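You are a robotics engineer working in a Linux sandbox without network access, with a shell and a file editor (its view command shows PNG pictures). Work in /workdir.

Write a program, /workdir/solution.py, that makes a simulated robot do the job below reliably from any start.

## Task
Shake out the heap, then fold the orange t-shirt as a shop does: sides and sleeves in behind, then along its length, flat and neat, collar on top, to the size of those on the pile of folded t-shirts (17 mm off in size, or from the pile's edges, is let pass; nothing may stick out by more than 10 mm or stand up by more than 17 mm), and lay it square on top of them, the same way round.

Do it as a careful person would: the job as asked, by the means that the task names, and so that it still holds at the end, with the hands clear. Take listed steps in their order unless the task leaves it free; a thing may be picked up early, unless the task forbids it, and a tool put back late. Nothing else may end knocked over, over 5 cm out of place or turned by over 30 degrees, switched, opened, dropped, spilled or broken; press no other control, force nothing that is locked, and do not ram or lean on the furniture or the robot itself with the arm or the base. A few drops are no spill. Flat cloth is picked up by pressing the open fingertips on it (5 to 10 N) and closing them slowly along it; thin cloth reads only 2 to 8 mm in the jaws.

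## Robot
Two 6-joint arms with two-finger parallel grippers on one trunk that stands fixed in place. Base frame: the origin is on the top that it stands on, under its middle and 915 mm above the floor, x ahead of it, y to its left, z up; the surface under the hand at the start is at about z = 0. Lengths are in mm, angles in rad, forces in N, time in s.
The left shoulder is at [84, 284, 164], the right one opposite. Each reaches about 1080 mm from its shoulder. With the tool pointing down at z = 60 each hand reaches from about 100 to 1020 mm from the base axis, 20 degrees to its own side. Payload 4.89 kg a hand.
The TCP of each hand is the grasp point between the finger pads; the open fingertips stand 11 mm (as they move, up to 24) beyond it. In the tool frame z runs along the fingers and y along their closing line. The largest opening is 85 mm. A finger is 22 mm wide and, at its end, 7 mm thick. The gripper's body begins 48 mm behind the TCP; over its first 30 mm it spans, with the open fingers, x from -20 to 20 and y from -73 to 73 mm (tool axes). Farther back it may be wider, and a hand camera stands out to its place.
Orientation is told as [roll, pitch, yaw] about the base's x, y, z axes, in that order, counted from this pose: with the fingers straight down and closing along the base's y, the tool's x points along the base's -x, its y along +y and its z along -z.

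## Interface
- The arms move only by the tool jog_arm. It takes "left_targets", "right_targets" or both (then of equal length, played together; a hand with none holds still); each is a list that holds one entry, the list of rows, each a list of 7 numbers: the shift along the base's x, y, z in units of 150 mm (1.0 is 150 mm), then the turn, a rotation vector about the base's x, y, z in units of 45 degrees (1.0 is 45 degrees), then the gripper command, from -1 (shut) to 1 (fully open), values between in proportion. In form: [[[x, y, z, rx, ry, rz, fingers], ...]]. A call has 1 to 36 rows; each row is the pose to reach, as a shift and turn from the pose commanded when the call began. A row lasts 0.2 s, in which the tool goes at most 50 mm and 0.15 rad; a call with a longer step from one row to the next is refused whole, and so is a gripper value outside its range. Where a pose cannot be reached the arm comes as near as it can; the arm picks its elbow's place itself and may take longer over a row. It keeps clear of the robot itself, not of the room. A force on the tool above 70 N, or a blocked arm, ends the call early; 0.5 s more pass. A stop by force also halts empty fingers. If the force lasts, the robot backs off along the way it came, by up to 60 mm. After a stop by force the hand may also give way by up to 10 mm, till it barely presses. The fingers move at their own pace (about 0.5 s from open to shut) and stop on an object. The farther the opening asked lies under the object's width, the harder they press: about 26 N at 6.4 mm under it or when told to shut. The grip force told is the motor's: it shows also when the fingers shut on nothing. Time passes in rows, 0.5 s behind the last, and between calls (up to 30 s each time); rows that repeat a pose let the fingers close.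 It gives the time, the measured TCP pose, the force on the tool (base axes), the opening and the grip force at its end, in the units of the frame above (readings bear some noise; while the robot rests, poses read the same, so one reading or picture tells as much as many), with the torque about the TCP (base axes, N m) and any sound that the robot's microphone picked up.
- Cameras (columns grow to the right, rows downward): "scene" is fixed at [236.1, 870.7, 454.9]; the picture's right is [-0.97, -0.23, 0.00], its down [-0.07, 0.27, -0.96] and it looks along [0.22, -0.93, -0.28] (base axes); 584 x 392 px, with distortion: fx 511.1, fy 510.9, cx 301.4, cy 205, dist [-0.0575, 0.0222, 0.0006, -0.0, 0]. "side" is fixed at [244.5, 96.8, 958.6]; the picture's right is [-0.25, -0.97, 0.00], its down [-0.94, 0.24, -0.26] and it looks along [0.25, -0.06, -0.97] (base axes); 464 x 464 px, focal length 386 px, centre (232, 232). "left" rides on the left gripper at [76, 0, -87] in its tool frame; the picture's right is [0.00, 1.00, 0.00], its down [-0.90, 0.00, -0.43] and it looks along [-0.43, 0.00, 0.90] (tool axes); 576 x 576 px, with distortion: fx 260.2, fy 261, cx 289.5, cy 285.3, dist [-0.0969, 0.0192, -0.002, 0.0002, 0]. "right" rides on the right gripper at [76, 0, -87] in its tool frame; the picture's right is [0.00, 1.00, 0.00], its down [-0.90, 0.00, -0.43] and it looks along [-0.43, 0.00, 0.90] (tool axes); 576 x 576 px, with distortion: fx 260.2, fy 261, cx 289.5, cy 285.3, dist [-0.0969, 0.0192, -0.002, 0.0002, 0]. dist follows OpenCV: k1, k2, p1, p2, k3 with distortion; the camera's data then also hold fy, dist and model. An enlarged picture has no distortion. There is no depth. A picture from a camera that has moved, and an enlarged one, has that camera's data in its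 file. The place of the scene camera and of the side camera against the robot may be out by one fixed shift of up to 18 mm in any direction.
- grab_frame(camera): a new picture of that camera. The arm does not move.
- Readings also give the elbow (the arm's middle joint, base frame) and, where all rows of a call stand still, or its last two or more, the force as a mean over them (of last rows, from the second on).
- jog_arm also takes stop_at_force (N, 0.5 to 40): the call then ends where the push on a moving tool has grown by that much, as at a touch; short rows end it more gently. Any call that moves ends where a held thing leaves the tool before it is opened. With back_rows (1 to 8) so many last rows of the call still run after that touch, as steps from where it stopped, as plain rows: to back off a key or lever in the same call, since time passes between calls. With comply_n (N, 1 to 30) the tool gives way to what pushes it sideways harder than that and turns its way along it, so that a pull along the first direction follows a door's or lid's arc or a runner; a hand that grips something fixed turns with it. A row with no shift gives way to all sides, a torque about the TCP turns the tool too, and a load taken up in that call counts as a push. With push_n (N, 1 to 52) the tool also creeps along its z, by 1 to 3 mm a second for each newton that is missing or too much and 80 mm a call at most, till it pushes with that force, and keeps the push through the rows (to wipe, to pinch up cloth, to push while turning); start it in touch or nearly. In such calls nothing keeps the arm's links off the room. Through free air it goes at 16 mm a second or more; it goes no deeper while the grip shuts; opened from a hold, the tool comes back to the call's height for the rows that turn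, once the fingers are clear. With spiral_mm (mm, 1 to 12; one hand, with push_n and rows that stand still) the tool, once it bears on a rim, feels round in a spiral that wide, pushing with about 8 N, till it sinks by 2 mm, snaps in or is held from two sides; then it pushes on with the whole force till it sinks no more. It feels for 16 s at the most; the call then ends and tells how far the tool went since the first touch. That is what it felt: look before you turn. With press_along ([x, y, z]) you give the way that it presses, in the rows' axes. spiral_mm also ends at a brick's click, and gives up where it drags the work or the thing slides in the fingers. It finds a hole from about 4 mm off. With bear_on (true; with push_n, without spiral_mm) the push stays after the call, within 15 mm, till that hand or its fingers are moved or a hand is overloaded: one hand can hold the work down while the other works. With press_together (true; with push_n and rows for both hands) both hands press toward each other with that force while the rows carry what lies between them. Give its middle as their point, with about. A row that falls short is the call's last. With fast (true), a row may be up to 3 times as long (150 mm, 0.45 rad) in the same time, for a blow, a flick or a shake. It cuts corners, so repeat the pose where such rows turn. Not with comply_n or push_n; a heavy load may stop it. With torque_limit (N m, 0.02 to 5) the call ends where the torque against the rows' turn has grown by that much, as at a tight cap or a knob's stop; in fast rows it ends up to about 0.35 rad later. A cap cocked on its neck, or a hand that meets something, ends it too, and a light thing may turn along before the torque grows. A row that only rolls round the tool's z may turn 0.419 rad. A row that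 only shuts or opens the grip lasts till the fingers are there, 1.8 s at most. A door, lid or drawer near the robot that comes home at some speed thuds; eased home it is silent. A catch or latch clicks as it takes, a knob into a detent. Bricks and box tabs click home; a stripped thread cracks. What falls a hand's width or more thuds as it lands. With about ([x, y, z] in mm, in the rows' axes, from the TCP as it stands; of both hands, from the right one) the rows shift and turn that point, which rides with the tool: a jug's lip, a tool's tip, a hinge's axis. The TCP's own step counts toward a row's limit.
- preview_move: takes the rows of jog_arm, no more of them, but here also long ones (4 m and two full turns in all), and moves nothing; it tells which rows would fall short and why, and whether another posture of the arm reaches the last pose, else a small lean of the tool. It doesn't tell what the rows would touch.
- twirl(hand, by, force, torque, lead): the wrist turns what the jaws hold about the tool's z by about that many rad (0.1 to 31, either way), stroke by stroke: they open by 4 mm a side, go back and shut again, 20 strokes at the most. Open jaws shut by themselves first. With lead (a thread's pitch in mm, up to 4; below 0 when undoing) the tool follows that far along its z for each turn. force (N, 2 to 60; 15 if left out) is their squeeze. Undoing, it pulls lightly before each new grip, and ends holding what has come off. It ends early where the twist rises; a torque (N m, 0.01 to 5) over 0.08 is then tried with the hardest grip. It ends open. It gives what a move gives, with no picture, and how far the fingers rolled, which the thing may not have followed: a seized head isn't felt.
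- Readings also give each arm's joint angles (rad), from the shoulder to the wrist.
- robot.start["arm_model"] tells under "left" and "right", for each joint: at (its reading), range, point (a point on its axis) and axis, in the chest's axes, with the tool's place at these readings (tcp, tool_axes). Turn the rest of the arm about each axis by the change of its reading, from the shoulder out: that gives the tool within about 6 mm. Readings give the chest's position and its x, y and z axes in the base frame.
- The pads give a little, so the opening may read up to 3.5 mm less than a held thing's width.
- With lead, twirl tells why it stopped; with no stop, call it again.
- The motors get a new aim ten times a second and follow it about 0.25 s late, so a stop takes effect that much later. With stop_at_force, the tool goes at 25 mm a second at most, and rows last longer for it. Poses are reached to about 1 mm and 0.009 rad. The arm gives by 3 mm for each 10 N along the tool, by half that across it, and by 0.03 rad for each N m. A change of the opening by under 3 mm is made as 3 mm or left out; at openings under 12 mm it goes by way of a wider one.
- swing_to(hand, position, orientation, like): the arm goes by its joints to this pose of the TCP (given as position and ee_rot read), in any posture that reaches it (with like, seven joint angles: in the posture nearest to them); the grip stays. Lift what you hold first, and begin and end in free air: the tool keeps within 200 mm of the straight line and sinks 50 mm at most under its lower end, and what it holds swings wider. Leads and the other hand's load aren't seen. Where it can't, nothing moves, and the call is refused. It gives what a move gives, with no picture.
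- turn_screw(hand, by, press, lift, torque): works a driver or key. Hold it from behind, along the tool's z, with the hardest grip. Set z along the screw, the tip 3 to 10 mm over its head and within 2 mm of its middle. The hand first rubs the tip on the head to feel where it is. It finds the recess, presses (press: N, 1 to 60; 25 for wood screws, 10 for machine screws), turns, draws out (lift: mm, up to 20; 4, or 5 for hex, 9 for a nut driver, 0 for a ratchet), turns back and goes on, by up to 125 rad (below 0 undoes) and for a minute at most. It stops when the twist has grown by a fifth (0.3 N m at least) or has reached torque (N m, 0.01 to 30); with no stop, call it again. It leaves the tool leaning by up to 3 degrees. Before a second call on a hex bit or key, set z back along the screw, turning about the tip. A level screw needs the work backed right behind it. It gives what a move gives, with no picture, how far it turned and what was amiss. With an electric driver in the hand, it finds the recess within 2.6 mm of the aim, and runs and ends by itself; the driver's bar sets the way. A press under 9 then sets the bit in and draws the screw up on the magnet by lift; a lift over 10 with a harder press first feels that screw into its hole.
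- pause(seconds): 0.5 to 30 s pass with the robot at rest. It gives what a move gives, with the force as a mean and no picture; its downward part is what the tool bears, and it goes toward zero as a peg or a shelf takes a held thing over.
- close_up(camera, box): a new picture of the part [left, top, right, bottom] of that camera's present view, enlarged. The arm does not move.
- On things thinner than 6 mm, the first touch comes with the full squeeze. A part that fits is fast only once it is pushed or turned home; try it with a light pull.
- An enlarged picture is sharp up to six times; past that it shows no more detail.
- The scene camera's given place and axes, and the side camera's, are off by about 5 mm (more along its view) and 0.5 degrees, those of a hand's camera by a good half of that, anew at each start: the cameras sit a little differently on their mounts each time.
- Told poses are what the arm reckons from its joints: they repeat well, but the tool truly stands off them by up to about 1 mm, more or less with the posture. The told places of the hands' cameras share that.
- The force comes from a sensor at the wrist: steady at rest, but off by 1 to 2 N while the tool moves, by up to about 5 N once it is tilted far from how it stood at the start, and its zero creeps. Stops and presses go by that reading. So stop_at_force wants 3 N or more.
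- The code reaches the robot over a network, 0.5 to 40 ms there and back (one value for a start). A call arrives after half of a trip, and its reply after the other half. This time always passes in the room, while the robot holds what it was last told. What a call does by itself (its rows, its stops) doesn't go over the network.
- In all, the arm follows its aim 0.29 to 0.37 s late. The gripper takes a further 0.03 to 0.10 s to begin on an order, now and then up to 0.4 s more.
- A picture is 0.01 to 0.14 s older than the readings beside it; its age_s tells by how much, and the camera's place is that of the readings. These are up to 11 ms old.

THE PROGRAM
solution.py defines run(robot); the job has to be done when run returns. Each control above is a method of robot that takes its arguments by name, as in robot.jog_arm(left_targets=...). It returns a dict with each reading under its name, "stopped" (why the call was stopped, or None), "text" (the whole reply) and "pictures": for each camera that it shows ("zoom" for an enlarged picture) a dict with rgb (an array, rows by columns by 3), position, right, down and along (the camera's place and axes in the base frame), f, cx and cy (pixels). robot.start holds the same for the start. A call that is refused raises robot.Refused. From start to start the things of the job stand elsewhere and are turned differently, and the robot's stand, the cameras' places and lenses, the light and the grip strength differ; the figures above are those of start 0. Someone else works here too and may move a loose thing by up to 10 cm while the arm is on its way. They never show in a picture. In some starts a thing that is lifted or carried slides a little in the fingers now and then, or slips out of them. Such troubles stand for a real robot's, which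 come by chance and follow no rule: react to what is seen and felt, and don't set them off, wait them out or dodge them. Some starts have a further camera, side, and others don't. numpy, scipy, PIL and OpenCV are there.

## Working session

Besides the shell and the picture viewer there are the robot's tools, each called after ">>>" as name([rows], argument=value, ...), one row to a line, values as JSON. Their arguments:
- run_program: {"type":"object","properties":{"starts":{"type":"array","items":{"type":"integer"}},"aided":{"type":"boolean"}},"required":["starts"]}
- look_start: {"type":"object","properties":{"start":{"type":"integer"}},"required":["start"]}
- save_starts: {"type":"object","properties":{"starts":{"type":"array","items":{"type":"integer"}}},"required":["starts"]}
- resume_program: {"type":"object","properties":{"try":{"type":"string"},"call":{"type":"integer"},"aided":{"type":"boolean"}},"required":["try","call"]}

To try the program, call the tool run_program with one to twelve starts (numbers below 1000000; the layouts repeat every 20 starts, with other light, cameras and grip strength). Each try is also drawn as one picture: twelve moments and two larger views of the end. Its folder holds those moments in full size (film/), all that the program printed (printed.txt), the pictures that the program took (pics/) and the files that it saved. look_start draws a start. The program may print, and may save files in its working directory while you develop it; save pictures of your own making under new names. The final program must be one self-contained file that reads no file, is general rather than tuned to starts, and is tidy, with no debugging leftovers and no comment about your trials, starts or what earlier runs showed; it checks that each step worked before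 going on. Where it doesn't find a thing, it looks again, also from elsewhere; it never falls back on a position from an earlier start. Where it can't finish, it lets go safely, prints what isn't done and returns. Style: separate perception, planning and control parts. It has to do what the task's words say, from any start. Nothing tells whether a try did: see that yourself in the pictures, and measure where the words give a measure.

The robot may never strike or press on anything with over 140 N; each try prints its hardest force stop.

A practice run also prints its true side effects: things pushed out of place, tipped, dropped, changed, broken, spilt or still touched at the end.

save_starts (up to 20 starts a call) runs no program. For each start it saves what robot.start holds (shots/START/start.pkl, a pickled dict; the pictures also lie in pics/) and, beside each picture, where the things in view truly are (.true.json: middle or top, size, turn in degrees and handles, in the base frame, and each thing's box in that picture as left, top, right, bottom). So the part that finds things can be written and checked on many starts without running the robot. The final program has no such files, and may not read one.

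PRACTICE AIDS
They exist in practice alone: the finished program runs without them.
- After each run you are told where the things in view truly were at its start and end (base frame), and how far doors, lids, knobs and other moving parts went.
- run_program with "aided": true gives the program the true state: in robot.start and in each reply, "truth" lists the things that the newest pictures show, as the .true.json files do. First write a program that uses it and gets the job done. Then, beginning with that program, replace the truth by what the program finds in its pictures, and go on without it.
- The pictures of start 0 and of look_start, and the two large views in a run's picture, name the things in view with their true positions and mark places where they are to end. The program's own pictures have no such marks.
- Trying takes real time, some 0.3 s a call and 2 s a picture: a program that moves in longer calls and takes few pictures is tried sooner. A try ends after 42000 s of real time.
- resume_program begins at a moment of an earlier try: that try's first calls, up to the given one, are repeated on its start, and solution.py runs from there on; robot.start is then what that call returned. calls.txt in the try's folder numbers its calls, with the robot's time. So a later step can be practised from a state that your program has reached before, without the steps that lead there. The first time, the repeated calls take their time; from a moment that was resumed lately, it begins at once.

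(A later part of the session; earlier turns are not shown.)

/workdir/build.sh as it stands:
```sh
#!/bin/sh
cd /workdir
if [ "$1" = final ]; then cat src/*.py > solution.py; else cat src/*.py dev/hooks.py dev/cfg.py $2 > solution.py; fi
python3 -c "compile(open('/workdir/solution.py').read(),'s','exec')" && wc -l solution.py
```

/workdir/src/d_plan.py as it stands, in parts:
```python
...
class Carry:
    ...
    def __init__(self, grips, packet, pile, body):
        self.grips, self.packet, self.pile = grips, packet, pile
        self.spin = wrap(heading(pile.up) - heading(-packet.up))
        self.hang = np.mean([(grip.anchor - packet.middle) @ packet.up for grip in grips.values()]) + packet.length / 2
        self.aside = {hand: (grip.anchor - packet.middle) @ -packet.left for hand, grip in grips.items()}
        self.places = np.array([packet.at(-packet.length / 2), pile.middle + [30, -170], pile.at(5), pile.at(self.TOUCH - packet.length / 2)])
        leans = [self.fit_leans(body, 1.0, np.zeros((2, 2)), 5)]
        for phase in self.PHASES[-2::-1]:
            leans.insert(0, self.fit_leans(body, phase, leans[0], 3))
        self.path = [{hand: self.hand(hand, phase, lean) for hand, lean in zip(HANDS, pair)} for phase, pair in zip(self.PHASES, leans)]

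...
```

View /tmp/m.png

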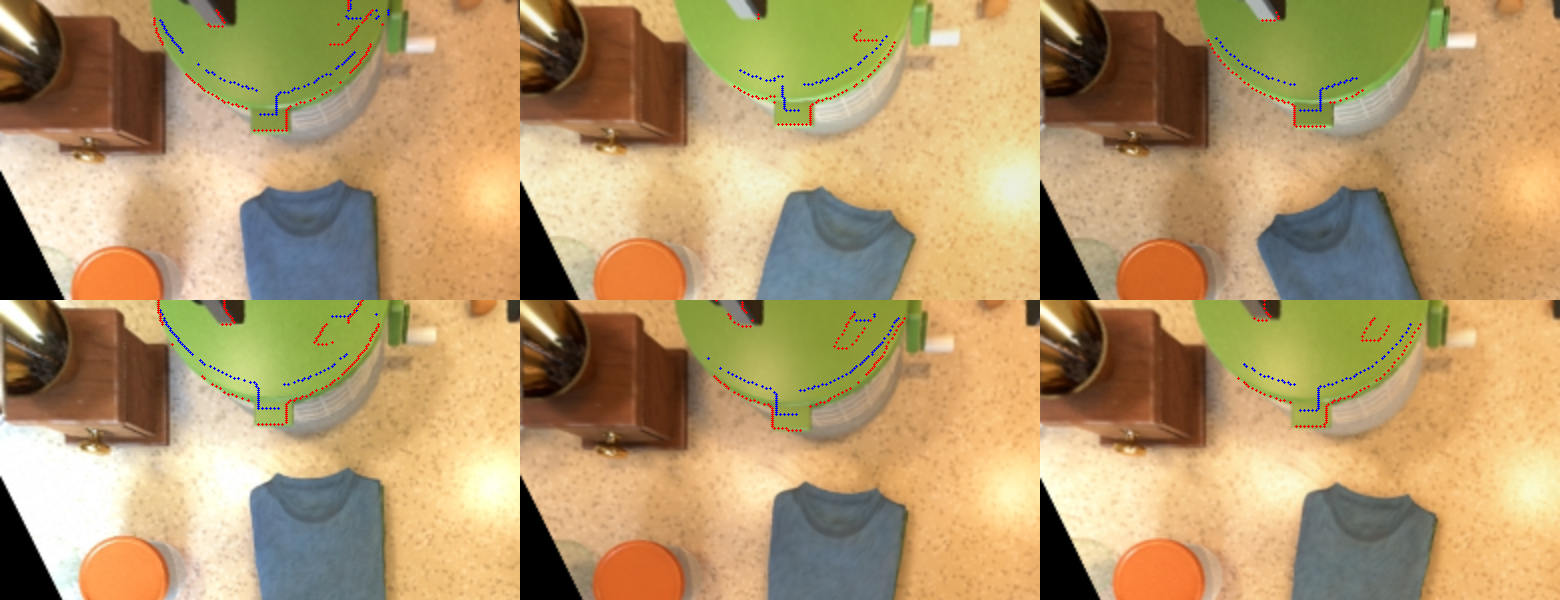

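```bash
cd /workdir && sed -i 's/np.zeros((2, 2)), 5)\]/np.zeros((2, 2)), 7)]/' src/d_plan.py && ./build.sh && python3 dev/mock.py 2 -40 | tail -22; cat dev/cfg.py
```

```text
1179 solution.py
  v2 s2 v2  h320 -2 [-1  0]
    room 20 {'left': -40, 'right': -40}
  v3 s2 v3 m882 b189 s80 f0 h380 35 [0 1]
    room 18 {'left': -6, 'right': -6}
  v4 s2 v4 m1656 b3 s2 f0 h416 96 [1 0]
    sides [158, 160, 162, 164, 200, 179] [157, 159, 163, 163, 200, 180]
    room 19 {'left': 0, 'right': 0}
  v5 s2 v5 m1656 b3 s2 f0 side 1 93 Fold
    sides [95, 93, 93, 93, 95, 93] [158, 158, 162, 162, 200, 181]
    room 45 {'left': 0, 'right': 0}
  v6 s2 v6  side -1 93 Fold
    widths [189, 185, 187, 187, 189, 187]
    room 23 {'left': -90, 'right': 90}
  v7 s2 v7 strip 186 x 436 ->233 Fold
    widths [189, 189, 189, 189, 187, 187]
  v8 s2 v8 packet 187 x 235
pile [276. 518.] -18.6 186 233 32.0 []
    leans [[-22, 7, -24, 20], [-42, 20, -38, 31], [-16, 5, -31, 16], [5, -2, -9, 9]] hang 192
    room 20 {'left': -89, 'right': 91}
  v9 s2 v9 185 x 236 off 1 1 0
    piles []
clock 116 calls 54 cpu 13
_L = [0, 2, 4, 7, 9, 15, 5, 10, 11, 16, 6, 13]
_K = _L.index(START) if START in _L else START % 12
NUDGE = (0.0, 16.0)[_K % 2]
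Carry.BULGE = (0.0, 0.4)[_K // 2 % 2]
Carry.SLANT = (0.22, 0.28, 0.16)[_K // 4]
log(NUDGE, Carry.BULGE, Carry.SLANT)
```

>>> run_program(starts=[0,2,4,7,9,15,5,10,11,16,6,13], aided=true)

```text
start 0: the program ran to its end; ended at 186 s after 102 calls; force stops 0; side effects: none; picture: runs/011_start0/film.png
truly, at the start (base frame, mm): orange t-shirt middle [358.0, 80.0, 35.0], its own corners (two of the hem, then the upper outer ends) [[402.0, 73.0, 1.0], [352.0, 53.0, 2.0], [242.0, 70.0, 1.0], [398.0, 138.0, 1.0]], the middle of its top edge [329.0, 81.0, 56.0], 18% lying open; salad spinner lid middle [578.0, 530.0, 148.0], turned to -0.0 degrees (shut 0.0, open 100.0); salad spinner crank middle [580.0, 375.0, 69.0], turned to -0.0 degrees (shut 0.0, open 360.0); nutcracker lever middle [832.0, 358.0, 245.0], turned to 85.0 degrees (shut 0.0, open 85.0); salad spinner basket middle [580.0, 530.0, 63.0], turned to 0.0 degrees (shut 0.0, open 90.0); salad spinner middle [580.0, 522.0, 70.0], turned -90.0 degrees; paper towel roll middle [792.0, 495.0, 140.0], turned -3.0 degrees; walnut middle [680.0, 289.0, 14.0], turned -80.0 degrees; sealed box of foil sheets middle [765.0, -100.0, 45.0], turned -76.0 degrees; ramekin middle [592.0, -240.0, 23.0], turned -102.0 degrees; walnut middle [697.0, 217.0, 14.0], turned -59.0 degrees; walnut middle [674.0, 141.0, 14.0], turned 8.0 degrees; nutcracker middle [825.0, 255.0, 37.0], turned -4.0 degrees; folded blue t-shirt middle [299.0, 514.0, 31.0], turned -85.0 degrees; folded green t-shirt middle [304.0, 513.0, 10.0], turned -86.0 degrees
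truly, at the end (base frame, mm): orange t-shirt middle [268.0, 64.0, 12.0], its own corners (two of the hem, then the upper outer ends) [[163.0, 99.0, 6.0], [149.0, 37.0, 2.0], [257.0, 130.0, 17.0], [239.0, 47.0, 11.0]], the middle of its top edge [163.0, 47.0, 2.0], 27% lying open; hand coffee mill crank middle [465.0, 810.0, 169.0], turned to 0.0 degrees (shut 0.0, open 360.0); salad spinner lid middle [578.0, 530.0, 148.0], turned to -0.0 degrees (shut 0.0, open 100.0); lid middle [265.0, 760.0, 56.0], turned -90.0 degrees; folded blue t-shirt middle [299.0, 514.0, 31.0], turned -85.0 degrees; salad spinner basket middle [580.0, 530.0, 63.0], turned to 0.0 degrees (shut 0.0, open 90.0); folded green t-shirt middle [304.0, 513.0, 10.0], turned -86.0 degrees; salad spinner middle [580.0, 522.0, 70.0], turned -90.0 degrees; lid middle [280.0, 910.0, 119.0], turned -90.0 degrees; snap lid tub middle [265.0, 760.0, 29.0], turned -90.0 degrees; hand coffee mill middle [530.0, 810.0, 74.0], turned -90.0 degrees; hand coffee mill grounds drawer middle [502.0, 810.0, 35.0], slid to 0.0 (shut 0.0, open 75.0)
truly, parts that move: salad spinner lid turns from 0 (shut) to 100 (open) degrees: -0 at the start, -0 to -0 on the way, -0 at the end; salad spinner crank turns from 0 (shut) to 360 (open) degrees: -0 at the start, -0 to -0 on the way, -0 at the end; nutcracker lever turns from 0 (shut) to 85 (open) degrees: 85 at the start, 85 to 85 on the way, 85 at the end; salad spinner basket turns from 0 (shut) to 90 (open) degrees: 0 at the start, 0 to 0 on the way, 0 at the end; hand coffee mill crank turns from 0 (shut) to 360 (open) degrees: 0 at the start, 0 to 0 on the way, 0 at the end; hand coffee mill grounds drawer slides from 0 (shut) to 75 (open) mm: 0 at the start,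 0 to 0 on the way, 0 at the end
Not done: the arms cannot reach the shirt

start 2: the program ran to its end; ended at 193 s after 114 calls; force stops 0; side effects: none; picture: runs/011_start2/film.png
truly, at the start (base frame, mm): orange t-shirt middle [354.0, 77.0, 32.0], its own corners (two of the hem, then the upper outer ends) [[350.0, 156.0, 1.0], [358.0, 84.0, 1.0], [256.0, 28.0, 1.0], [431.0, 132.0, 1.0]], the middle of its top edge [332.0, -7.0, 5.0], 21% lying open; salad spinner lid middle [578.0, 530.0, 148.0], turned to -0.0 degrees (shut 0.0, open 100.0); salad spinner crank middle [580.0, 375.0, 69.0], turned to -0.0 degrees (shut 0.0, open 360.0); salad spinner basket middle [580.0, 530.0, 63.0], turned to 0.0 degrees (shut 0.0, open 90.0); salad spinner middle [580.0, 522.0, 70.0], turned -90.0 degrees; nutcracker lever middle [825.0, 384.0, 245.0], turned to 85.0 degrees (shut 0.0, open 85.0); ramekin middle [571.0, -223.0, 23.0], turned -116.0 degrees; paper towel roll middle [810.0, 509.0, 140.0], turned -2.0 degrees; sealed box of foil sheets middle [765.0, -100.0, 45.0], turned -76.0 degrees; walnut middle [658.0, 289.0, 14.0], turned -74.0 degrees; walnut middle [694.0, 209.0, 14.0], turned -62.0 degrees; folded blue t-shirt middle [273.0, 518.0, 31.0], turned -109.0 degrees; rinsed brussels sprout middle [782.0, 624.0, 16.0], turned 5.0 degrees; hand coffee mill crank middle [465.0, 810.0, 169.0], turned to 0.0 degrees (shut 0.0, open 360.0); folded green t-shirt middle [272.0, 514.0, 10.0], turned -111.0 degrees; nutcracker middle [826.0, 281.0, 37.0], turned 1.0 degrees
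truly, at the end (base frame, mm): orange t-shirt middle [258.0, 525.0, 61.0], its own corners (two of the hem, then the upper outer ends) [[370.0, 523.0, 58.0], [332.0, 440.0, 64.0], [227.0, 505.0, 54.0], [271.0, 564.0, 71.0]], the middle of its top edge [348.0, 501.0, 51.0], 25% lying open; salad spinner crank middle [580.0, 375.0, 69.0], turned to -0.0 degrees (shut 0.0, open 360.0); salad spinner lid middle [578.0, 530.0, 148.0], turned to -0.0 degrees (shut 0.0, open 100.0); walnut middle [658.0, 289.0, 14.0], turned -74.0 degrees; walnut middle [694.0, 209.0, 14.0], turned -62.0 degrees; salad spinner middle [580.0, 522.0, 70.0], turned -90.0 degrees; salad spinner basket middle [580.0, 530.0, 63.0], turned to 0.0 degrees (shut 0.0, open 90.0); folded blue t-shirt middle [276.0, 518.0, 31.0], turned -110.0 degrees; folded green t-shirt middle [274.0, 514.0, 10.0], turned -111.0 degrees; walnut middle [706.0, 120.0, 14.0], turned -1.0 degrees; nutcracker lever middle [825.0, 384.0, 245.0], turned to 85.0 degrees (shut 0.0, open 85.0)
truly, parts that move: salad spinner lid turns from 0 (shut) to 100 (open) degrees: -0 at the start, -0 to -0 on the way, -0 at the end; salad spinner crank turns from 0 (shut) to 360 (open) degrees: -0 at the start, -0 to -0 on the way, -0 at the end; salad spinner basket turns from 0 (shut) to 90 (open) degrees: 0 at the start, 0 to 0 on the way, 0 at the end; nutcracker lever turns from 0 (shut) to 85 (open) degrees: 85 at the start, 85 to 85 on the way, 85 at the end; hand coffee mill crank turns from 0 (shut) to 360 (open) degrees: 0 at the start, 0 to 0 on the way, 0 at the end; hand coffee mill grounds drawer slides from 0 (shut) to 75 (open) mm: 0 at the start, 0 to 0 on the way, 0 at the end

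start 4: the program ran to its end; ended at 249 s after 139 calls; force stops 0; side effects: none; picture: runs/011_start4/film.png
truly, at the start (base frame, mm): orange t-shirt middle [332.0, 80.0, 35.0], its own corners (two of the hem, then the upper outer ends) [[288.0, 87.0, 1.0], [338.0, 107.0, 2.0], [448.0, 89.0, 1.0], [292.0, 22.0, 1.0]], the middle of its top edge [362.0, 79.0, 56.0], 18% lying open; salad spinner lid middle [578.0, 530.0, 148.0], turned to -0.0 degrees (shut 0.0, open 100.0); salad spinner crank middle [580.0, 375.0, 69.0], turned to -0.0 degrees (shut 0.0, open 360.0); salad spinner basket middle [580.0, 530.0, 63.0], turned to 0.0 degrees (shut 0.0, open 90.0); salad spinner middle [580.0, 522.0, 70.0], turned -90.0 degrees; nutcracker lever middle [827.0, 362.0, 245.0], turned to 85.0 degrees (shut 0.0, open 85.0); walnut middle [665.0, 292.0, 14.0], turned -57.0 degrees; sealed box of foil sheets middle [765.0, -100.0, 45.0], turned -76.0 degrees; paper towel roll middle [809.0, 497.0, 140.0], turned -1.0 degrees; ramekin middle [540.0, -270.0, 23.0], turned -103.0 degrees; walnut middle [687.0, 141.0, 14.0], turned 1.0 degrees; walnut middle [686.0, 211.0, 14.0], turned -31.0 degrees; folded blue t-shirt middle [284.0, 533.0, 31.0], turned -103.0 degrees; folded green t-shirt middle [284.0, 525.0, 10.0], turned -105.0 degrees; nutcracker middle [826.0, 259.0, 37.0], turned -1.0 degrees
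truly, at the end (base frame, mm): orange t-shirt middle [270.0, 537.0, 56.0], its own corners (two of the hem, then the upper outer ends) [[406.0, 536.0, 58.0], [353.0, 456.0, 61.0], [246.0, 492.0, 61.0], [282.0, 540.0, 47.0]], the middle of its top edge [358.0, 523.0, 61.0], 27% lying open; salad spinner crank middle [580.0, 375.0, 69.0], turned to -0.0 degrees (shut 0.0, open 360.0); salad spinner lid middle [578.0, 530.0, 148.0], turned to -0.0 degrees (shut 0.0, open 100.0); walnut middle [665.0, 292.0, 14.0], turned -57.0 degrees; walnut middle [686.0, 211.0, 14.0], turned -31.0 degrees; salad spinner middle [580.0, 522.0, 70.0], turned -90.0 degrees; salad spinner basket middle [580.0, 530.0, 63.0], turned to 0.0 degrees (shut 0.0, open 90.0); walnut middle [687.0, 141.0, 14.0], turned 1.0 degrees; folded blue t-shirt middle [284.0, 533.0, 31.0], turned -103.0 degrees; folded green t-shirt middle [284.0, 525.0, 10.0], turned -105.0 degrees; nutcracker lever middle [827.0, 362.0, 245.0], turned to 85.0 degrees (shut 0.0, open 85.0)
truly, parts that move: salad spinner lid turns from 0 (shut) to 100 (open) degrees: -0 at the start, -0 to -0 on the way, -0 at the end; salad spinner crank turns from 0 (shut) to 360 (open) degrees: -0 at the start, -0 to -0 on the way, -0 at the end; salad spinner basket turns from 0 (shut) to 90 (open) degrees: 0 at the start, 0 to 0 on the way, 0 at the end; nutcracker lever turns from 0 (shut) to 85 (open) degrees: 85 at the start, 85 to 85 on the way, 85 at the end; hand coffee mill crank turns from 0 (shut) to 360 (open) degrees: 0 at the start, 0 to 0 on the way, 0 at the end; hand coffee mill grounds drawer slides from 0 (shut) to 75 (open) mm: 0 at the start, 0 to 0 on the way, 0 at the end

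start 7: the program ran to its end; ended at 242 s after 118 calls; force stops 0; side effects: none; picture: runs/011_start7/film.png
truly, at the start (base frame, mm): orange t-shirt middle [336.0, 83.0, 32.0], its own corners (two of the hem, then the upper outer ends) [[340.0, 4.0, 1.0], [332.0, 76.0, 1.0], [434.0, 132.0, 1.0], [259.0, 28.0, 1.0]], the middle of its top edge [358.0, 167.0, 5.0], 21% lying open; salad spinner lid middle [578.0, 530.0, 148.0], turned to -0.0 degrees (shut 0.0, open 100.0); salad spinner crank middle [580.0, 375.0, 69.0], turned to -0.0 degrees (shut 0.0, open 360.0); salad spinner basket middle [580.0, 530.0, 63.0], turned to 0.0 degrees (shut 0.0, open 90.0); salad spinner middle [580.0, 522.0, 70.0], turned -90.0 degrees; nutcracker lever middle [824.0, 374.0, 245.0], turned to 85.0 degrees (shut 0.0, open 85.0); paper towel roll middle [790.0, 501.0, 140.0], turned -1.0 degrees; sealed box of foil sheets middle [765.0, -100.0, 45.0], turned -76.0 degrees; ramekin middle [582.0, -240.0, 23.0], turned -79.0 degrees; folded blue t-shirt middle [305.0, 506.0, 31.0], turned -86.0 degrees; walnut middle [707.0, 128.0, 14.0], turned -10.0 degrees; hand coffee mill crank middle [465.0, 810.0, 169.0], turned to 0.0 degrees (shut 0.0, open 360.0); walnut middle [659.0, 272.0, 14.0], turned -75.0 degrees; folded green t-shirt middle [309.0, 504.0, 10.0], turned -87.0 degrees; walnut middle [687.0, 206.0, 14.0], turned -50.0 degrees
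truly, at the end (base frame, mm): orange t-shirt middle [347.0, 45.0, 4.0], its own corners (two of the hem, then the upper outer ends) [[577.0, 207.0, 13.0], [571.0, -110.0, 2.0], [212.0, -162.0, 21.0], [214.0, 198.0, 19.0]], the middle of its top edge [150.0, 46.0, 2.0], 94% lying open; walnut middle [687.0, 206.0, 14.0], turned -50.0 degrees; walnut middle [659.0, 272.0, 14.0], turned -75.0 degrees; walnut middle [707.0, 128.0, 14.0], turned -10.0 degrees; ramekin middle [582.0, -240.0, 23.0], turned -79.0 degrees; sealed box of foil sheets middle [765.0, -100.0, 45.0], turned -76.0 degrees; salad spinner crank middle [580.0, 375.0, 69.0], turned to 0.0 degrees (shut 0.0, open 360.0); nutcracker middle [824.0, 271.0, 37.0], turned 0.0 degrees; salad spinner middle [580.0, 522.0, 70.0], turned -90.0 degrees; nutcracker lever middle [824.0, 374.0, 245.0], turned to 85.0 degrees (shut 0.0, open 85.0); salad spinner basket middle [580.0, 530.0, 63.0], turned to 0.0 degrees (shut 0.0, open 90.0); salad spinner lid middle [578.0, 530.0, 148.0], turned to -0.0 degrees (shut 0.0, open 100.0); paper towel roll middle [790.0, 501.0, 140.0], turned -1.0 degrees; folded blue t-shirt middle [305.0, 506.0, 31.0], turned -86.0 degrees; folded green t-shirt middle [309.0, 504.0, 10.0], turned -87.0 degrees
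truly, parts that move: salad spinner lid turns from 0 (shut) to 100 (open) degrees: -0 at the start, -0 to -0 on the way, -0 at the end; salad spinner crank turns from 0 (shut) to 360 (open) degrees: -0 at the start, -0 to -0 on the way, 0 at the end; salad spinner basket turns from 0 (shut) to 90 (open) degrees: 0 at the start, 0 to 0 on the way, 0 at the end; nutcracker lever turns from 0 (shut) to 85 (open) degrees: 85 at the start, 85 to 85 on the way, 85 at the end; hand coffee mill crank turns from 0 (shut) to 360 (open) degrees: 0 at the start, 0 to 0 on the way, 0 at the end; hand coffee mill grounds drawer slides from 0 (shut) to 75 (open) mm: 0 at the start, 0 to 0 on the way, 0 at the end
Not done: the shirt does not lie flat

start 9: the program ran to its end; ended at 164 s after 101 calls; force stops 0; side effects: none; picture: runs/011_start9/film.png
truly, at the start (base frame, mm): orange t-shirt middle [358.0, 80.0, 35.0], its own corners (two of the hem, then the upper outer ends) [[402.0, 73.0, 1.0], [352.0, 53.0, 2.0], [242.0, 71.0, 1.0], [398.0, 138.0, 1.0]], the middle of its top edge [329.0, 81.0, 56.0], 18% lying open; nutcracker lever middle [816.0, 350.0, 245.0], turned to 85.0 degrees (shut 0.0, open 85.0); salad spinner crank middle [580.0, 375.0, 69.0], turned to -0.0 degrees (shut 0.0, open 360.0); salad spinner lid middle [578.0, 530.0, 148.0], turned to -0.0 degrees (shut 0.0, open 100.0); paper towel roll middle [805.0, 501.0, 140.0], turned -10.0 degrees; salad spinner middle [580.0, 522.0, 70.0], turned -90.0 degrees; salad spinner basket middle [580.0, 530.0, 63.0], turned to 0.0 degrees (shut 0.0, open 90.0); walnut middle [684.0, 279.0, 14.0], turned -67.0 degrees; walnut middle [687.0, 206.0, 14.0], turned -50.0 degrees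; nutcracker middle [815.0, 247.0, 37.0], turned -1.0 degrees; walnut middle [673.0, 136.0, 14.0], turned -9.0 degrees; ramekin middle [582.0, -243.0, 23.0], turned -65.0 degrees; sealed box of foil sheets middle [765.0, -100.0, 45.0], turned -76.0 degrees; folded blue t-shirt middle [291.0, 510.0, 31.0], turned -96.0 degrees; folded green t-shirt middle [292.0, 500.0, 10.0], turned -97.0 degrees
truly, at the end (base frame, mm): orange t-shirt middle [261.0, 466.0, 59.0], its own corners (two of the hem, then the upper outer ends) [[364.0, 551.0, 60.0], [347.0, 455.0, 51.0], [211.0, 448.0, 99.0], [243.0, 407.0, 1.0]], the middle of its top edge [262.0, 380.0, 35.0], 23% lying open; salad spinner crank middle [580.0, 375.0, 69.0], turned to -0.0 degrees (shut 0.0, open 360.0); salad spinner lid middle [578.0, 530.0, 148.0], turned to -0.0 degrees (shut 0.0, open 100.0); walnut middle [684.0, 279.0, 14.0], turned -67.0 degrees; walnut middle [687.0, 206.0, 14.0], turned -50.0 degrees; folded blue t-shirt middle [291.0, 510.0, 31.0], turned -96.0 degrees; salad spinner middle [580.0, 522.0, 70.0], turned -90.0 degrees; walnut middle [673.0, 136.0, 14.0], turned -9.0 degrees; salad spinner basket middle [580.0, 530.0, 63.0], turned to 0.0 degrees (shut 0.0, open 90.0); folded green t-shirt middle [292.0, 500.0, 10.0], turned -97.0 degrees; nutcracker lever middle [816.0, 350.0, 245.0], turned to 85.0 degrees (shut 0.0, open 85.0)
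truly, parts that move: nutcracker lever turns from 0 (shut) to 85 (open) degrees: 85 at the start, 85 to 85 on the way, 85 at the end; salad spinner crank turns from 0 (shut) to 360 (open) degrees: -0 at the start, -0 to -0 on the way, -0 at the end; salad spinner lid turns from 0 (shut) to 100 (open) degrees: -0 at the start, -0 to -0 on the way, -0 at the end; salad spinner basket turns from 0 (shut) to 90 (open) degrees: 0 at the start, 0 to 0 on the way, 0 at the end; hand coffee mill crank turns from 0 (shut) to 360 (open) degrees: 0 at the start, 0 to 0 on the way, 0 at the end; hand coffee mill grounds drawer slides from 0 (shut) to 75 (open) mm: 0 at the start, 0 to 0 on the way, 0 at the end

start 15: the program ran to its end; ended at 243 s after 111 calls; force stops 0; side effects: none; picture: runs/011_start15/film.png
truly, at the start (base frame, mm): orange t-shirt middle [354.0, 77.0, 32.0], its own corners (two of the hem, then the upper outer ends) [[350.0, 156.0, 1.0], [358.0, 84.0, 1.0], [256.0, 28.0, 1.0], [431.0, 132.0, 1.0]], the middle of its top edge [332.0, -7.0, 5.0], 21% lying open; salad spinner lid middle [578.0, 530.0, 148.0], turned to -0.0 degrees (shut 0.0, open 100.0); salad spinner crank middle [580.0, 375.0, 69.0], turned to -0.0 degrees (shut 0.0, open 360.0); nutcracker lever middle [834.0, 361.0, 245.0], turned to 85.0 degrees (shut 0.0, open 85.0); ramekin middle [584.0, -208.0, 23.0], turned -97.0 degrees; salad spinner basket middle [580.0, 530.0, 63.0], turned to 0.0 degrees (shut 0.0, open 90.0); salad spinner middle [580.0, 522.0, 70.0], turned -90.0 degrees; sealed box of foil sheets middle [765.0, -100.0, 45.0], turned -76.0 degrees; walnut middle [664.0, 280.0, 14.0], turned -88.0 degrees; walnut middle [670.0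, 212.0, 14.0], turned -55.0 degrees; paper towel roll middle [846.0, 499.0, 140.0], turned 1.0 degrees; folded blue t-shirt middle [305.0, 526.0, 31.0], turned -92.0 degrees; folded green t-shirt middle [306.0, 520.0, 10.0], turned -93.0 degrees; walnut middle [674.0, 145.0, 14.0], turned -11.0 degrees
truly, at the end (base frame, mm): orange t-shirt middle [372.0, 46.0, 4.0], its own corners (two of the hem, then the upper outer ends) [[197.0, -167.0, 2.0], [502.0, -186.0, 8.0], [594.0, 111.0, 3.0], [151.0, 155.0, 13.0]], the middle of its top edge [390.0, 239.0, 2.0], 95% lying open; walnut middle [670.0, 212.0, 14.0], turned -55.0 degrees; salad spinner crank middle [580.0, 375.0, 69.0], turned to -0.0 degrees (shut 0.0, open 360.0); walnut middle [664.0, 280.0, 14.0], turned -88.0 degrees; walnut middle [674.0, 145.0, 14.0], turned -11.0 degrees; folded blue t-shirt middle [305.0, 526.0, 31.0], turned -92.0 degrees; folded green t-shirt middle [306.0, 520.0, 10.0], turned -93.0 degrees; salad spinner middle [580.0, 522.0, 70.0], turned -90.0 degrees; salad spinner basket middle [580.0, 530.0, 63.0], turned to 0.0 degrees (shut 0.0, open 90.0); nutcracker middle [826.0, 259.0, 37.0], turned -4.0 degrees; salad spinner lid middle [578.0, 530.0, 148.0], turned to -0.0 degrees (shut 0.0, open 100.0); nutcracker lever middle [834.0, 361.0, 245.0], turned to 85.0 degrees (shut 0.0, open 85.0); sealed box of foil sheets middle [765.0, -100.0, 45.0], turned -76.0 degrees; ramekin middle [584.0, -208.0, 23.0], turned -97.0 degrees; paper towel roll middle [846.0, 499.0, 140.0], turned 1.0 degrees
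truly, parts that move: salad spinner lid turns from 0 (shut) to 100 (open) degrees: -0 at the start, -0 to -0 on the way, -0 at the end; salad spinner crank turns from 0 (shut) to 360 (open) degrees: -0 at the start, -0 to -0 on the way, -0 at the end; nutcracker lever turns from 0 (shut) to 85 (open) degrees: 85 at the start, 85 to 85 on the way, 85 at the end; salad spinner basket turns from 0 (shut) to 90 (open) degrees: 0 at the start, 0 to 0 on the way, 0 at the end; hand coffee mill crank turns from 0 (shut) to 360 (open) degrees: 0 at the start, 0 to 0 on the way, 0 at the end; hand coffee mill grounds drawer slides from 0 (shut) to 75 (open) mm: 0 at the start, 0 to 0 on the way, 0 at the end
Not done: the shirt does not lie flat

start 5: the program ran to its end; ended at 193 s after 109 calls; force stops 1, the hardest at 99 N; side effects: child tee is still touched; picture: runs/011_start5/film.png
truly, at the start (base frame, mm): orange t-shirt middle [332.0, 80.0, 35.0], its own corners (two of the hem, then the upper outer ends) [[288.0, 87.0, 1.0], [338.0, 107.0, 2.0], [448.0, 89.0, 1.0], [292.0, 22.0, 1.0]], the middle of its top edge [362.0, 79.0, 56.0], 18% lying open; salad spinner crank middle [580.0, 375.0, 69.0], turned to -0.0 degrees (shut 0.0, open 360.0); salad spinner lid middle [578.0, 530.0, 148.0], turned to -0.0 degrees (shut 0.0, open 100.0); salad spinner middle [580.0, 522.0, 70.0], turned -90.0 degrees; salad spinner basket middle [580.0, 530.0, 63.0], turned to 0.0 degrees (shut 0.0, open 90.0); nutcracker lever middle [835.0, 382.0, 245.0], turned to 85.0 degrees (shut 0.0, open 85.0); sealed box of foil sheets middle [765.0, -100.0, 45.0], turned -76.0 degrees; ramekin middle [554.0, -256.0, 23.0], turned -72.0 degrees;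 walnut middle [662.0, 122.0, 14.0], turned -21.0 degrees; walnut middle [704.0, 273.0, 14.0], turned -111.0 degrees; walnut middle [687.0, 206.0, 14.0], turned -50.0 degrees; folded blue t-shirt middle [300.0, 500.0, 31.0], turned -100.0 degrees; paper towel roll middle [819.0, 512.0, 140.0], turned 2.0 degrees; folded green t-shirt middle [300.0, 489.0, 10.0], turned -101.0 degrees
truly, at the end (base frame, mm): orange t-shirt middle [276.0, 46.0, 13.0], its own corners (two of the hem, then the upper outer ends) [[186.0, 75.0, 19.0], [185.0, -4.0, 19.0], [258.0, 2.0, 18.0], [250.0, 53.0, 18.0]], the middle of its top edge [158.0, 30.0, 9.0], 28% lying open; folded green t-shirt middle [300.0, 489.0, 10.0], turned -101.0 degrees; folded blue t-shirt middle [300.0, 500.0, 31.0], turned -100.0 degrees; ramekin middle [554.0, -256.0, 23.0], turned -72.0 degrees
truly, parts that move: salad spinner crank turns from 0 (shut) to 360 (open) degrees: -0 at the start, -0 to -0 on the way, -0 at the end; salad spinner lid turns from 0 (shut) to 100 (open) degrees: -0 at the start, -0 to -0 on the way, -0 at the end; salad spinner basket turns from 0 (shut) to 90 (open) degrees: 0 at the start, 0 to 0 on the way, 0 at the end; nutcracker lever turns from 0 (shut) to 85 (open) degrees: 85 at the start, 85 to 85 on the way, 85 at the end; hand coffee mill crank turns from 0 (shut) to 360 (open) degrees: 0 at the start, 0 to 0 on the way, 0 at the end; hand coffee mill grounds drawer slides from 0 (shut) to 75 (open) mm: 0 at the start, 0 to 0 on the way, 0 at the end
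Not done: stopped in row 6 (left hand): the force on the tool passed its limit at 99 N (the readings are from after the stop); the commanded pose is now the measured one

start 10: the program ran to its end; ended at 222 s after 106 calls; force stops 0; side effects: none; picture: runs/011_start10/film.png
truly, at the start (base frame, mm): orange t-shirt middle [336.0, 83.0, 32.0], its own corners (two of the hem, then the upper outer ends) [[340.0, 4.0, 1.0], [332.0, 76.0, 1.0], [434.0, 132.0, 1.0], [259.0, 28.0, 1.0]], the middle of its top edge [358.0, 167.0, 5.0], 21% lying open; salad spinner lid middle [578.0, 530.0, 148.0], turned to -0.0 degrees (shut 0.0, open 100.0); salad spinner crank middle [580.0, 375.0, 69.0], turned to -0.0 degrees (shut 0.0, open 360.0); salad spinner basket middle [580.0, 530.0, 63.0], turned to 0.0 degrees (shut 0.0, open 90.0); salad spinner middle [580.0, 522.0, 70.0], turned -90.0 degrees; nutcracker lever middle [829.0, 372.0, 245.0], turned to 85.0 degrees (shut 0.0, open 85.0); ramekin middle [586.0, -217.0, 23.0], turned -89.0 degrees; paper towel roll middle [817.0, 499.0, 140.0], turned -1.0 degrees; sealed box of foil sheets middle [765.0, -100.0, 45.0], turned -76.0 degrees; folded blue t-shirt middle [304.0, 499.0, 31.0], turned -86.0 degrees; walnut middle [697.0, 273.0, 14.0], turned -78.0 degrees; folded green t-shirt middle [309.0, 497.0, 10.0], turned -87.0 degrees; walnut middle [687.0, 206.0, 14.0], turned -50.0 degrees
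truly, at the end (base frame, mm): orange t-shirt middle [355.0, 45.0, 5.0], its own corners (two of the hem, then the upper outer ends) [[578.0, 190.0, 6.0], [576.0, -108.0, 4.0], [228.0, -109.0, 25.0], [242.0, 266.0, 7.0]], the middle of its top edge [158.0, 40.0, 3.0], 92% lying open; walnut middle [687.0, 206.0, 14.0], turned -50.0 degrees; ramekin middle [586.0, -217.0, 23.0], turned -89.0 degrees; walnut middle [706.0, 148.0, 14.0], turned -8.0 degrees; walnut middle [697.0, 273.0, 14.0], turned -78.0 degrees; sealed box of foil sheets middle [765.0, -100.0, 45.0], turned -76.0 degrees; salad spinner crank middle [580.0, 375.0, 69.0], turned to -0.0 degrees (shut 0.0, open 360.0); nutcracker middle [830.0, 269.0, 37.0], turned 0.0 degrees; salad spinner middle [580.0, 522.0, 70.0], turned -90.0 degrees; nutcracker lever middle [829.0, 372.0, 245.0], turned to 85.0 degrees (shut 0.0, open 85.0); salad spinner basket middle [580.0, 530.0, 63.0], turned to 0.0 degrees (shut 0.0, open 90.0); salad spinner lid middle [578.0, 530.0, 148.0], turned to -0.0 degrees (shut 0.0, open 100.0); paper towel roll middle [817.0, 499.0, 140.0], turned -1.0 degrees; folded blue t-shirt middle [304.0, 499.0, 31.0], turned -86.0 degrees; folded green t-shirt middle [309.0, 497.0, 10.0], turned -87.0 degrees
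truly, parts that move: salad spinner lid turns from 0 (shut) to 100 (open) degrees: -0 at the start, -0 to -0 on the way, -0 at the end; salad spinner crank turns from 0 (shut) to 360 (open) degrees: -0 at the start, -0 to -0 on the way, -0 at the end; salad spinner basket turns from 0 (shut) to 90 (open) degrees: 0 at the start, 0 to 0 on the way, 0 at the end; nutcracker lever turns from 0 (shut) to 85 (open) degrees: 85 at the start, 85 to 85 on the way, 85 at the end; hand coffee mill crank turns from 0 (shut) to 360 (open) degrees: 0 at the start, 0 to 0 on the way, 0 at the end; hand coffee mill grounds drawer slides from 0 (shut) to 75 (open) mm: 0 at the start, 0 to 0 on the way, 0 at the end
Not done: the shirt does not lie flat

start 11: the program ran to its end; ended at 203 s after 124 calls; force stops 0; side effects: none; picture: runs/011_start11/film.png
truly, at the start (base frame, mm): orange t-shirt middle [358.0, 80.0, 35.0], its own corners (two of the hem, then the upper outer ends) [[402.0, 73.0, 1.0], [352.0, 53.0, 2.0], [242.0, 71.0, 1.0], [398.0, 138.0, 1.0]], the middle of its top edge [329.0, 81.0, 56.0], 18% lying open; salad spinner lid middle [578.0, 530.0, 148.0], turned to -0.0 degrees (shut 0.0, open 100.0); salad spinner crank middle [580.0, 375.0, 69.0], turned to -0.0 degrees (shut 0.0, open 360.0); ramekin middle [569.0, -214.0, 23.0], turned -85.0 degrees; salad spinner basket middle [580.0, 530.0, 63.0], turned to 0.0 degrees (shut 0.0, open 90.0); salad spinner middle [580.0, 522.0, 70.0], turned -90.0 degrees; nutcracker lever middle [819.0, 367.0, 245.0], turned to 85.0 degrees (shut 0.0, open 85.0); sealed box of foil sheets middle [765.0, -100.0, 45.0], turned -76.0 degrees; walnut middle [698.0, 286.0, 14.0], turned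 -73.0 degrees; paper towel roll middle [832.0, 502.0, 140.0], turned -1.0 degrees; walnut middle [666.0, 214.0, 14.0], turned -40.0 degrees; folded blue t-shirt middle [283.0, 502.0, 31.0], turned -100.0 degrees; folded green t-shirt middle [284.0, 491.0, 10.0], turned -101.0 degrees; walnut middle [663.0, 153.0, 14.0], turned -6.0 degrees; nutcracker middle [817.0, 264.0, 37.0], turned -1.0 degrees
truly, at the end (base frame, mm): orange t-shirt middle [249.0, 479.0, 65.0], its own corners (two of the hem, then the upper outer ends) [[371.0, 526.0, 56.0], [355.0, 469.0, 54.0], [222.0, 475.0, 120.0], [193.0, 556.0, 43.0]], the middle of its top edge [287.0, 421.0, 80.0], 24% lying open; salad spinner crank middle [580.0, 375.0, 69.0], turned to -0.0 degrees (shut 0.0, open 360.0); salad spinner lid middle [578.0, 530.0, 148.0], turned to -0.0 degrees (shut 0.0, open 100.0); walnut middle [666.0, 214.0, 14.0], turned -40.0 degrees; walnut middle [663.0, 153.0, 14.0], turned -6.0 degrees; folded blue t-shirt middle [284.0, 502.0, 31.0], turned -100.0 degrees; salad spinner middle [580.0, 522.0, 70.0], turned -90.0 degrees; salad spinner basket middle [580.0, 530.0, 63.0], turned to 0.0 degrees (shut 0.0, open 90.0); walnut middle [698.0, 286.0, 14.0], turned -73.0 degrees; folded green t-shirt middle [284.0, 491.0, 10.0], turned -101.0 degrees; nutcracker lever middle [819.0, 367.0, 245.0], turned to 85.0 degrees (shut 0.0, open 85.0)
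truly, parts that move: salad spinner lid turns from 0 (shut) to 100 (open) degrees: -0 at the start, -0 to -0 on the way, -0 at the end; salad spinner crank turns from 0 (shut) to 360 (open) degrees: -0 at the start, -0 to -0 on the way, -0 at the end; salad spinner basket turns from 0 (shut) to 90 (open) degrees: 0 at the start, 0 to 0 on the way, 0 at the end; nutcracker lever turns from 0 (shut) to 85 (open) degrees: 85 at the start, 85 to 85 on the way, 85 at the end; hand coffee mill crank turns from 0 (shut) to 360 (open) degrees: 0 at the start, 0 to 0 on the way, 0 at the end; hand coffee mill grounds drawer slides from 0 (shut) to 75 (open) mm: 0 at the start, 0 to 0 on the way, 0 at the end

start 16: the program ran to its end; ended at 250 s after 140 calls; force stops 0; side effects: none; picture: runs/011_start16/film.png
truly, at the start (base frame, mm): orange t-shirt middle [354.0, 77.0, 32.0], its own corners (two of the hem, then the upper outer ends) [[350.0, 156.0, 1.0], [358.0, 84.0, 1.0], [256.0, 28.0, 1.0], [431.0, 132.0, 1.0]], the middle of its top edge [332.0, -7.0, 5.0], 21% lying open; salad spinner crank middle [580.0, 375.0, 69.0], turned to -0.0 degrees (shut 0.0, open 360.0); salad spinner lid middle [578.0, 530.0, 148.0], turned to -0.0 degrees (shut 0.0, open 100.0); walnut middle [664.0, 290.0, 14.0], turned -97.0 degrees; nutcracker lever middle [821.0, 363.0, 245.0], turned to 85.0 degrees (shut 0.0, open 85.0); salad spinner middle [580.0, 522.0, 70.0], turned -90.0 degrees; salad spinner basket middle [580.0, 530.0, 63.0], turned to 0.0 degrees (shut 0.0, open 90.0); walnut middle [678.0, 212.0, 14.0], turned -16.0 degrees; walnut middle [691.0, 154.0, 14.0], turned -8.0 degrees; paper towel roll middle [808.0, 501.0, 140.0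], turned 2.0 degrees; sealed box of foil sheets middle [765.0, -100.0, 45.0], turned -76.0 degrees; ramekin middle [575.0, -257.0, 23.0], turned -84.0 degrees; nutcracker middle [822.0, 260.0, 37.0], turned 0.0 degrees; folded blue t-shirt middle [275.0, 532.0, 31.0], turned -67.0 degrees; folded green t-shirt middle [278.0, 527.0, 10.0], turned -69.0 degrees
truly, at the end (base frame, mm): orange t-shirt middle [257.0, 534.0, 60.0], its own corners (two of the hem, then the upper outer ends) [[335.0, 600.0, 52.0], [371.0, 523.0, 59.0], [263.0, 545.0, 57.0], [241.0, 536.0, 74.0]], the middle of its top edge [352.0, 550.0, 54.0], 24% lying open; salad spinner crank middle [580.0, 375.0, 69.0], turned to -0.0 degrees (shut 0.0, open 360.0); salad spinner lid middle [578.0, 530.0, 148.0], turned to -0.0 degrees (shut 0.0, open 100.0); walnut middle [664.0, 290.0, 14.0], turned -97.0 degrees; walnut middle [678.0, 212.0, 14.0], turned -16.0 degrees; salad spinner middle [580.0, 522.0, 70.0], turned -90.0 degrees; salad spinner basket middle [580.0, 530.0, 63.0], turned to 0.0 degrees (shut 0.0, open 90.0); walnut middle [691.0, 154.0, 14.0], turned -8.0 degrees; folded blue t-shirt middle [278.0, 534.0, 31.0], turned -67.0 degrees; nutcracker lever middle [821.0, 363.0, 245.0], turned to 85.0 degrees (shut 0.0, open 85.0); folded green t-shirt middle [281.0, 528.0, 10.0], turned -69.0 degrees
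truly, parts that move: salad spinner crank turns from 0 (shut) to 360 (open) degrees: -0 at the start, -0 to -0 on the way, -0 at the end; salad spinner lid turns from 0 (shut) to 100 (open) degrees: -0 at the start, -0 to -0 on the way, -0 at the end; nutcracker lever turns from 0 (shut) to 85 (open) degrees: 85 at the start, 85 to 85 on the way, 85 at the end; salad spinner basket turns from 0 (shut) to 90 (open) degrees: 0 at the start, 0 to 0 on the way, 0 at the end; hand coffee mill crank turns from 0 (shut) to 360 (open) degrees: 0 at the start, 0 to 0 on the way, 0 at the end; hand coffee mill grounds drawer slides from 0 (shut) to 75 (open) mm: 0 at the start, 0 to 0 on the way, 0 at the end

start 6: the program ran to its end; ended at 236 s after 136 calls; force stops 0; side effects: none; picture: runs/011_start6/film.png
truly, at the start (base frame, mm): orange t-shirt middle [332.0, 80.0, 35.0], its own corners (two of the hem, then the upper outer ends) [[288.0, 87.0, 1.0], [338.0, 107.0, 2.0], [448.0, 89.0, 1.0], [292.0, 22.0, 1.0]], the middle of its top edge [362.0, 79.0, 56.0], 18% lying open; ramekin middle [559.0, -247.0, 23.0], turned -75.0 degrees; sealed box of foil sheets middle [765.0, -100.0, 45.0], turned -76.0 degrees; salad spinner crank middle [580.0, 375.0, 69.0], turned to -0.0 degrees (shut 0.0, open 360.0); salad spinner lid middle [578.0, 530.0, 148.0], turned to -0.0 degrees (shut 0.0, open 100.0); salad spinner basket middle [580.0, 530.0, 63.0], turned to 0.0 degrees (shut 0.0, open 90.0); salad spinner middle [580.0, 522.0, 70.0], turned -90.0 degrees; nutcracker lever middle [838.0, 363.0, 245.0], turned to 85.0 degrees (shut 0.0, open 85.0); walnut middle [677.0, 279.0, 14.0], turned -73.0 degrees; folded blue t-shirt middle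 [270.0, 503.0, 31.0], turned -89.0 degrees; walnut middle [687.0, 206.0, 14.0], turned -50.0 degrees; walnut middle [658.0, 144.0, 14.0], turned -5.0 degrees; folded green t-shirt middle [272.0, 498.0, 10.0], turned -91.0 degrees
truly, at the end (base frame, mm): orange t-shirt middle [263.0, 512.0, 53.0], its own corners (two of the hem, then the upper outer ends) [[381.0, 551.0, 59.0], [389.0, 484.0, 57.0], [277.0, 539.0, 46.0], [225.0, 497.0, 60.0]], the middle of its top edge [345.0, 514.0, 65.0], 29% lying open; salad spinner crank middle [580.0, 375.0, 69.0], turned to -0.0 degrees (shut 0.0, open 360.0); salad spinner lid middle [578.0, 530.0, 148.0], turned to -0.0 degrees (shut 0.0, open 100.0); walnut middle [677.0, 279.0, 14.0], turned -73.0 degrees; walnut middle [658.0, 144.0, 14.0], turned -5.0 degrees; walnut middle [687.0, 206.0, 14.0], turned -50.0 degrees; folded blue t-shirt middle [270.0, 503.0, 31.0], turned -89.0 degrees; salad spinner middle [580.0, 522.0, 70.0], turned -90.0 degrees; salad spinner basket middle [580.0, 530.0, 63.0], turned to 0.0 degrees (shut 0.0, open 90.0); folded green t-shirt middle [272.0, 498.0, 10.0], turned -91.0 degrees; nutcracker lever middle [838.0, 363.0, 245.0], turned to 85.0 degrees (shut 0.0, open 85.0)
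truly, parts that move: salad spinner crank turns from 0 (shut) to 360 (open) degrees: -0 at the start, -0 to -0 on the way, -0 at the end; salad spinner lid turns from 0 (shut) to 100 (open) degrees: -0 at the start, -0 to -0 on the way, -0 at the end; salad spinner basket turns from 0 (shut) to 90 (open) degrees: 0 at the start, 0 to 0 on the way, 0 at the end; nutcracker lever turns from 0 (shut) to 85 (open) degrees: 85 at the start, 85 to 85 on the way, 85 at the end; hand coffee mill crank turns from 0 (shut) to 360 (open) degrees: 0 at the start, 0 to 0 on the way, 0 at the end; hand coffee mill grounds drawer slides from 0 (shut) to 75 (open) mm: 0 at the start, 0 to 0 on the way, 0 at the end

start 13: the program ran to its end; ended at 236 s after 121 calls; force stops 1, the hardest at 70 N; side effects: nut dish was pushed out of place; picture: runs/011_start13/film.png
truly, at the start (base frame, mm): orange t-shirt middle [336.0, 83.0, 32.0], its own corners (two of the hem, then the upper outer ends) [[340.0, 4.0, 1.0], [332.0, 76.0, 1.0], [434.0, 132.0, 1.0], [259.0, 28.0, 1.0]], the middle of its top edge [358.0, 167.0, 5.0], 21% lying open; salad spinner lid middle [578.0, 530.0, 148.0], turned to -0.0 degrees (shut 0.0, open 100.0); salad spinner crank middle [580.0, 375.0, 69.0], turned to -0.0 degrees (shut 0.0, open 360.0); salad spinner basket middle [580.0, 530.0, 63.0], turned to 0.0 degrees (shut 0.0, open 90.0); salad spinner middle [580.0, 522.0, 70.0], turned -90.0 degrees; nutcracker lever middle [810.0, 358.0, 245.0], turned to 85.0 degrees (shut 0.0, open 85.0); paper towel roll middle [800.0, 485.0, 140.0], turned -2.0 degrees; ramekin middle [552.0, -221.0, 23.0], turned -81.0 degrees; sealed box of foil sheets middle [765.0,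 -100.0, 45.0], turned -76.0 degrees; walnut middle [684.0, 271.0, 14.0], turned -82.0 degrees; walnut middle [675.0, 124.0, 14.0], turned -18.0 degrees; walnut middle [687.0, 206.0, 14.0], turned -50.0 degrees; folded blue t-shirt middle [296.0, 527.0, 31.0], turned -106.0 degrees; hand coffee mill crank middle [465.0, 810.0, 169.0], turned to 0.0 degrees (shut 0.0, open 360.0); folded green t-shirt middle [295.0, 521.0, 10.0], turned -108.0 degrees; nutcracker middle [814.0, 255.0, 37.0], turned 2.0 degrees
truly, at the end (base frame, mm): orange t-shirt middle [305.0, 72.0, 14.0], its own corners (two of the hem, then the upper outer ends) [[407.0, -9.0, 2.0], [271.0, -189.0, 2.0], [481.0, 52.0, 4.0], [231.0, 255.0, 1.0]], the middle of its top edge [356.0, 226.0, 8.0], 51% lying open; salad spinner lid middle [578.0, 530.0, 148.0], turned to -0.0 degrees (shut 0.0, open 100.0); ramekin middle [275.0, 219.0, 24.0], turned -175.0 degrees; salad spinner crank middle [580.0, 375.0, 69.0], turned to -0.0 degrees (shut 0.0, open 360.0); folded blue t-shirt middle [296.0, 527.0, 31.0], turned -106.0 degrees; salad spinner basket middle [580.0, 530.0, 63.0], turned to 0.0 degrees (shut 0.0, open 90.0)
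truly, parts that move: salad spinner lid turns from 0 (shut) to 100 (open) degrees: -0 at the start, -0 to -0 on the way, -0 at the end; salad spinner crank turns from 0 (shut) to 360 (open) degrees: -0 at the start, -0 to -0 on the way, -0 at the end; salad spinner basket turns from 0 (shut) to 90 (open) degrees: 0 at the start, 0 to 0 on the way, 0 at the end; nutcracker lever turns from 0 (shut) to 85 (open) degrees: 85 at the start, 85 to 85 on the way, 85 at the end; hand coffee mill crank turns from 0 (shut) to 360 (open) degrees: 0 at the start, 0 to 0 on the way, 0 at the end; hand coffee mill grounds drawer slides from 0 (shut) to 75 (open) mm: 0 at the start, 0 to 0 on the way, 0 at the end
Not done: the shirt does not lie flat
```

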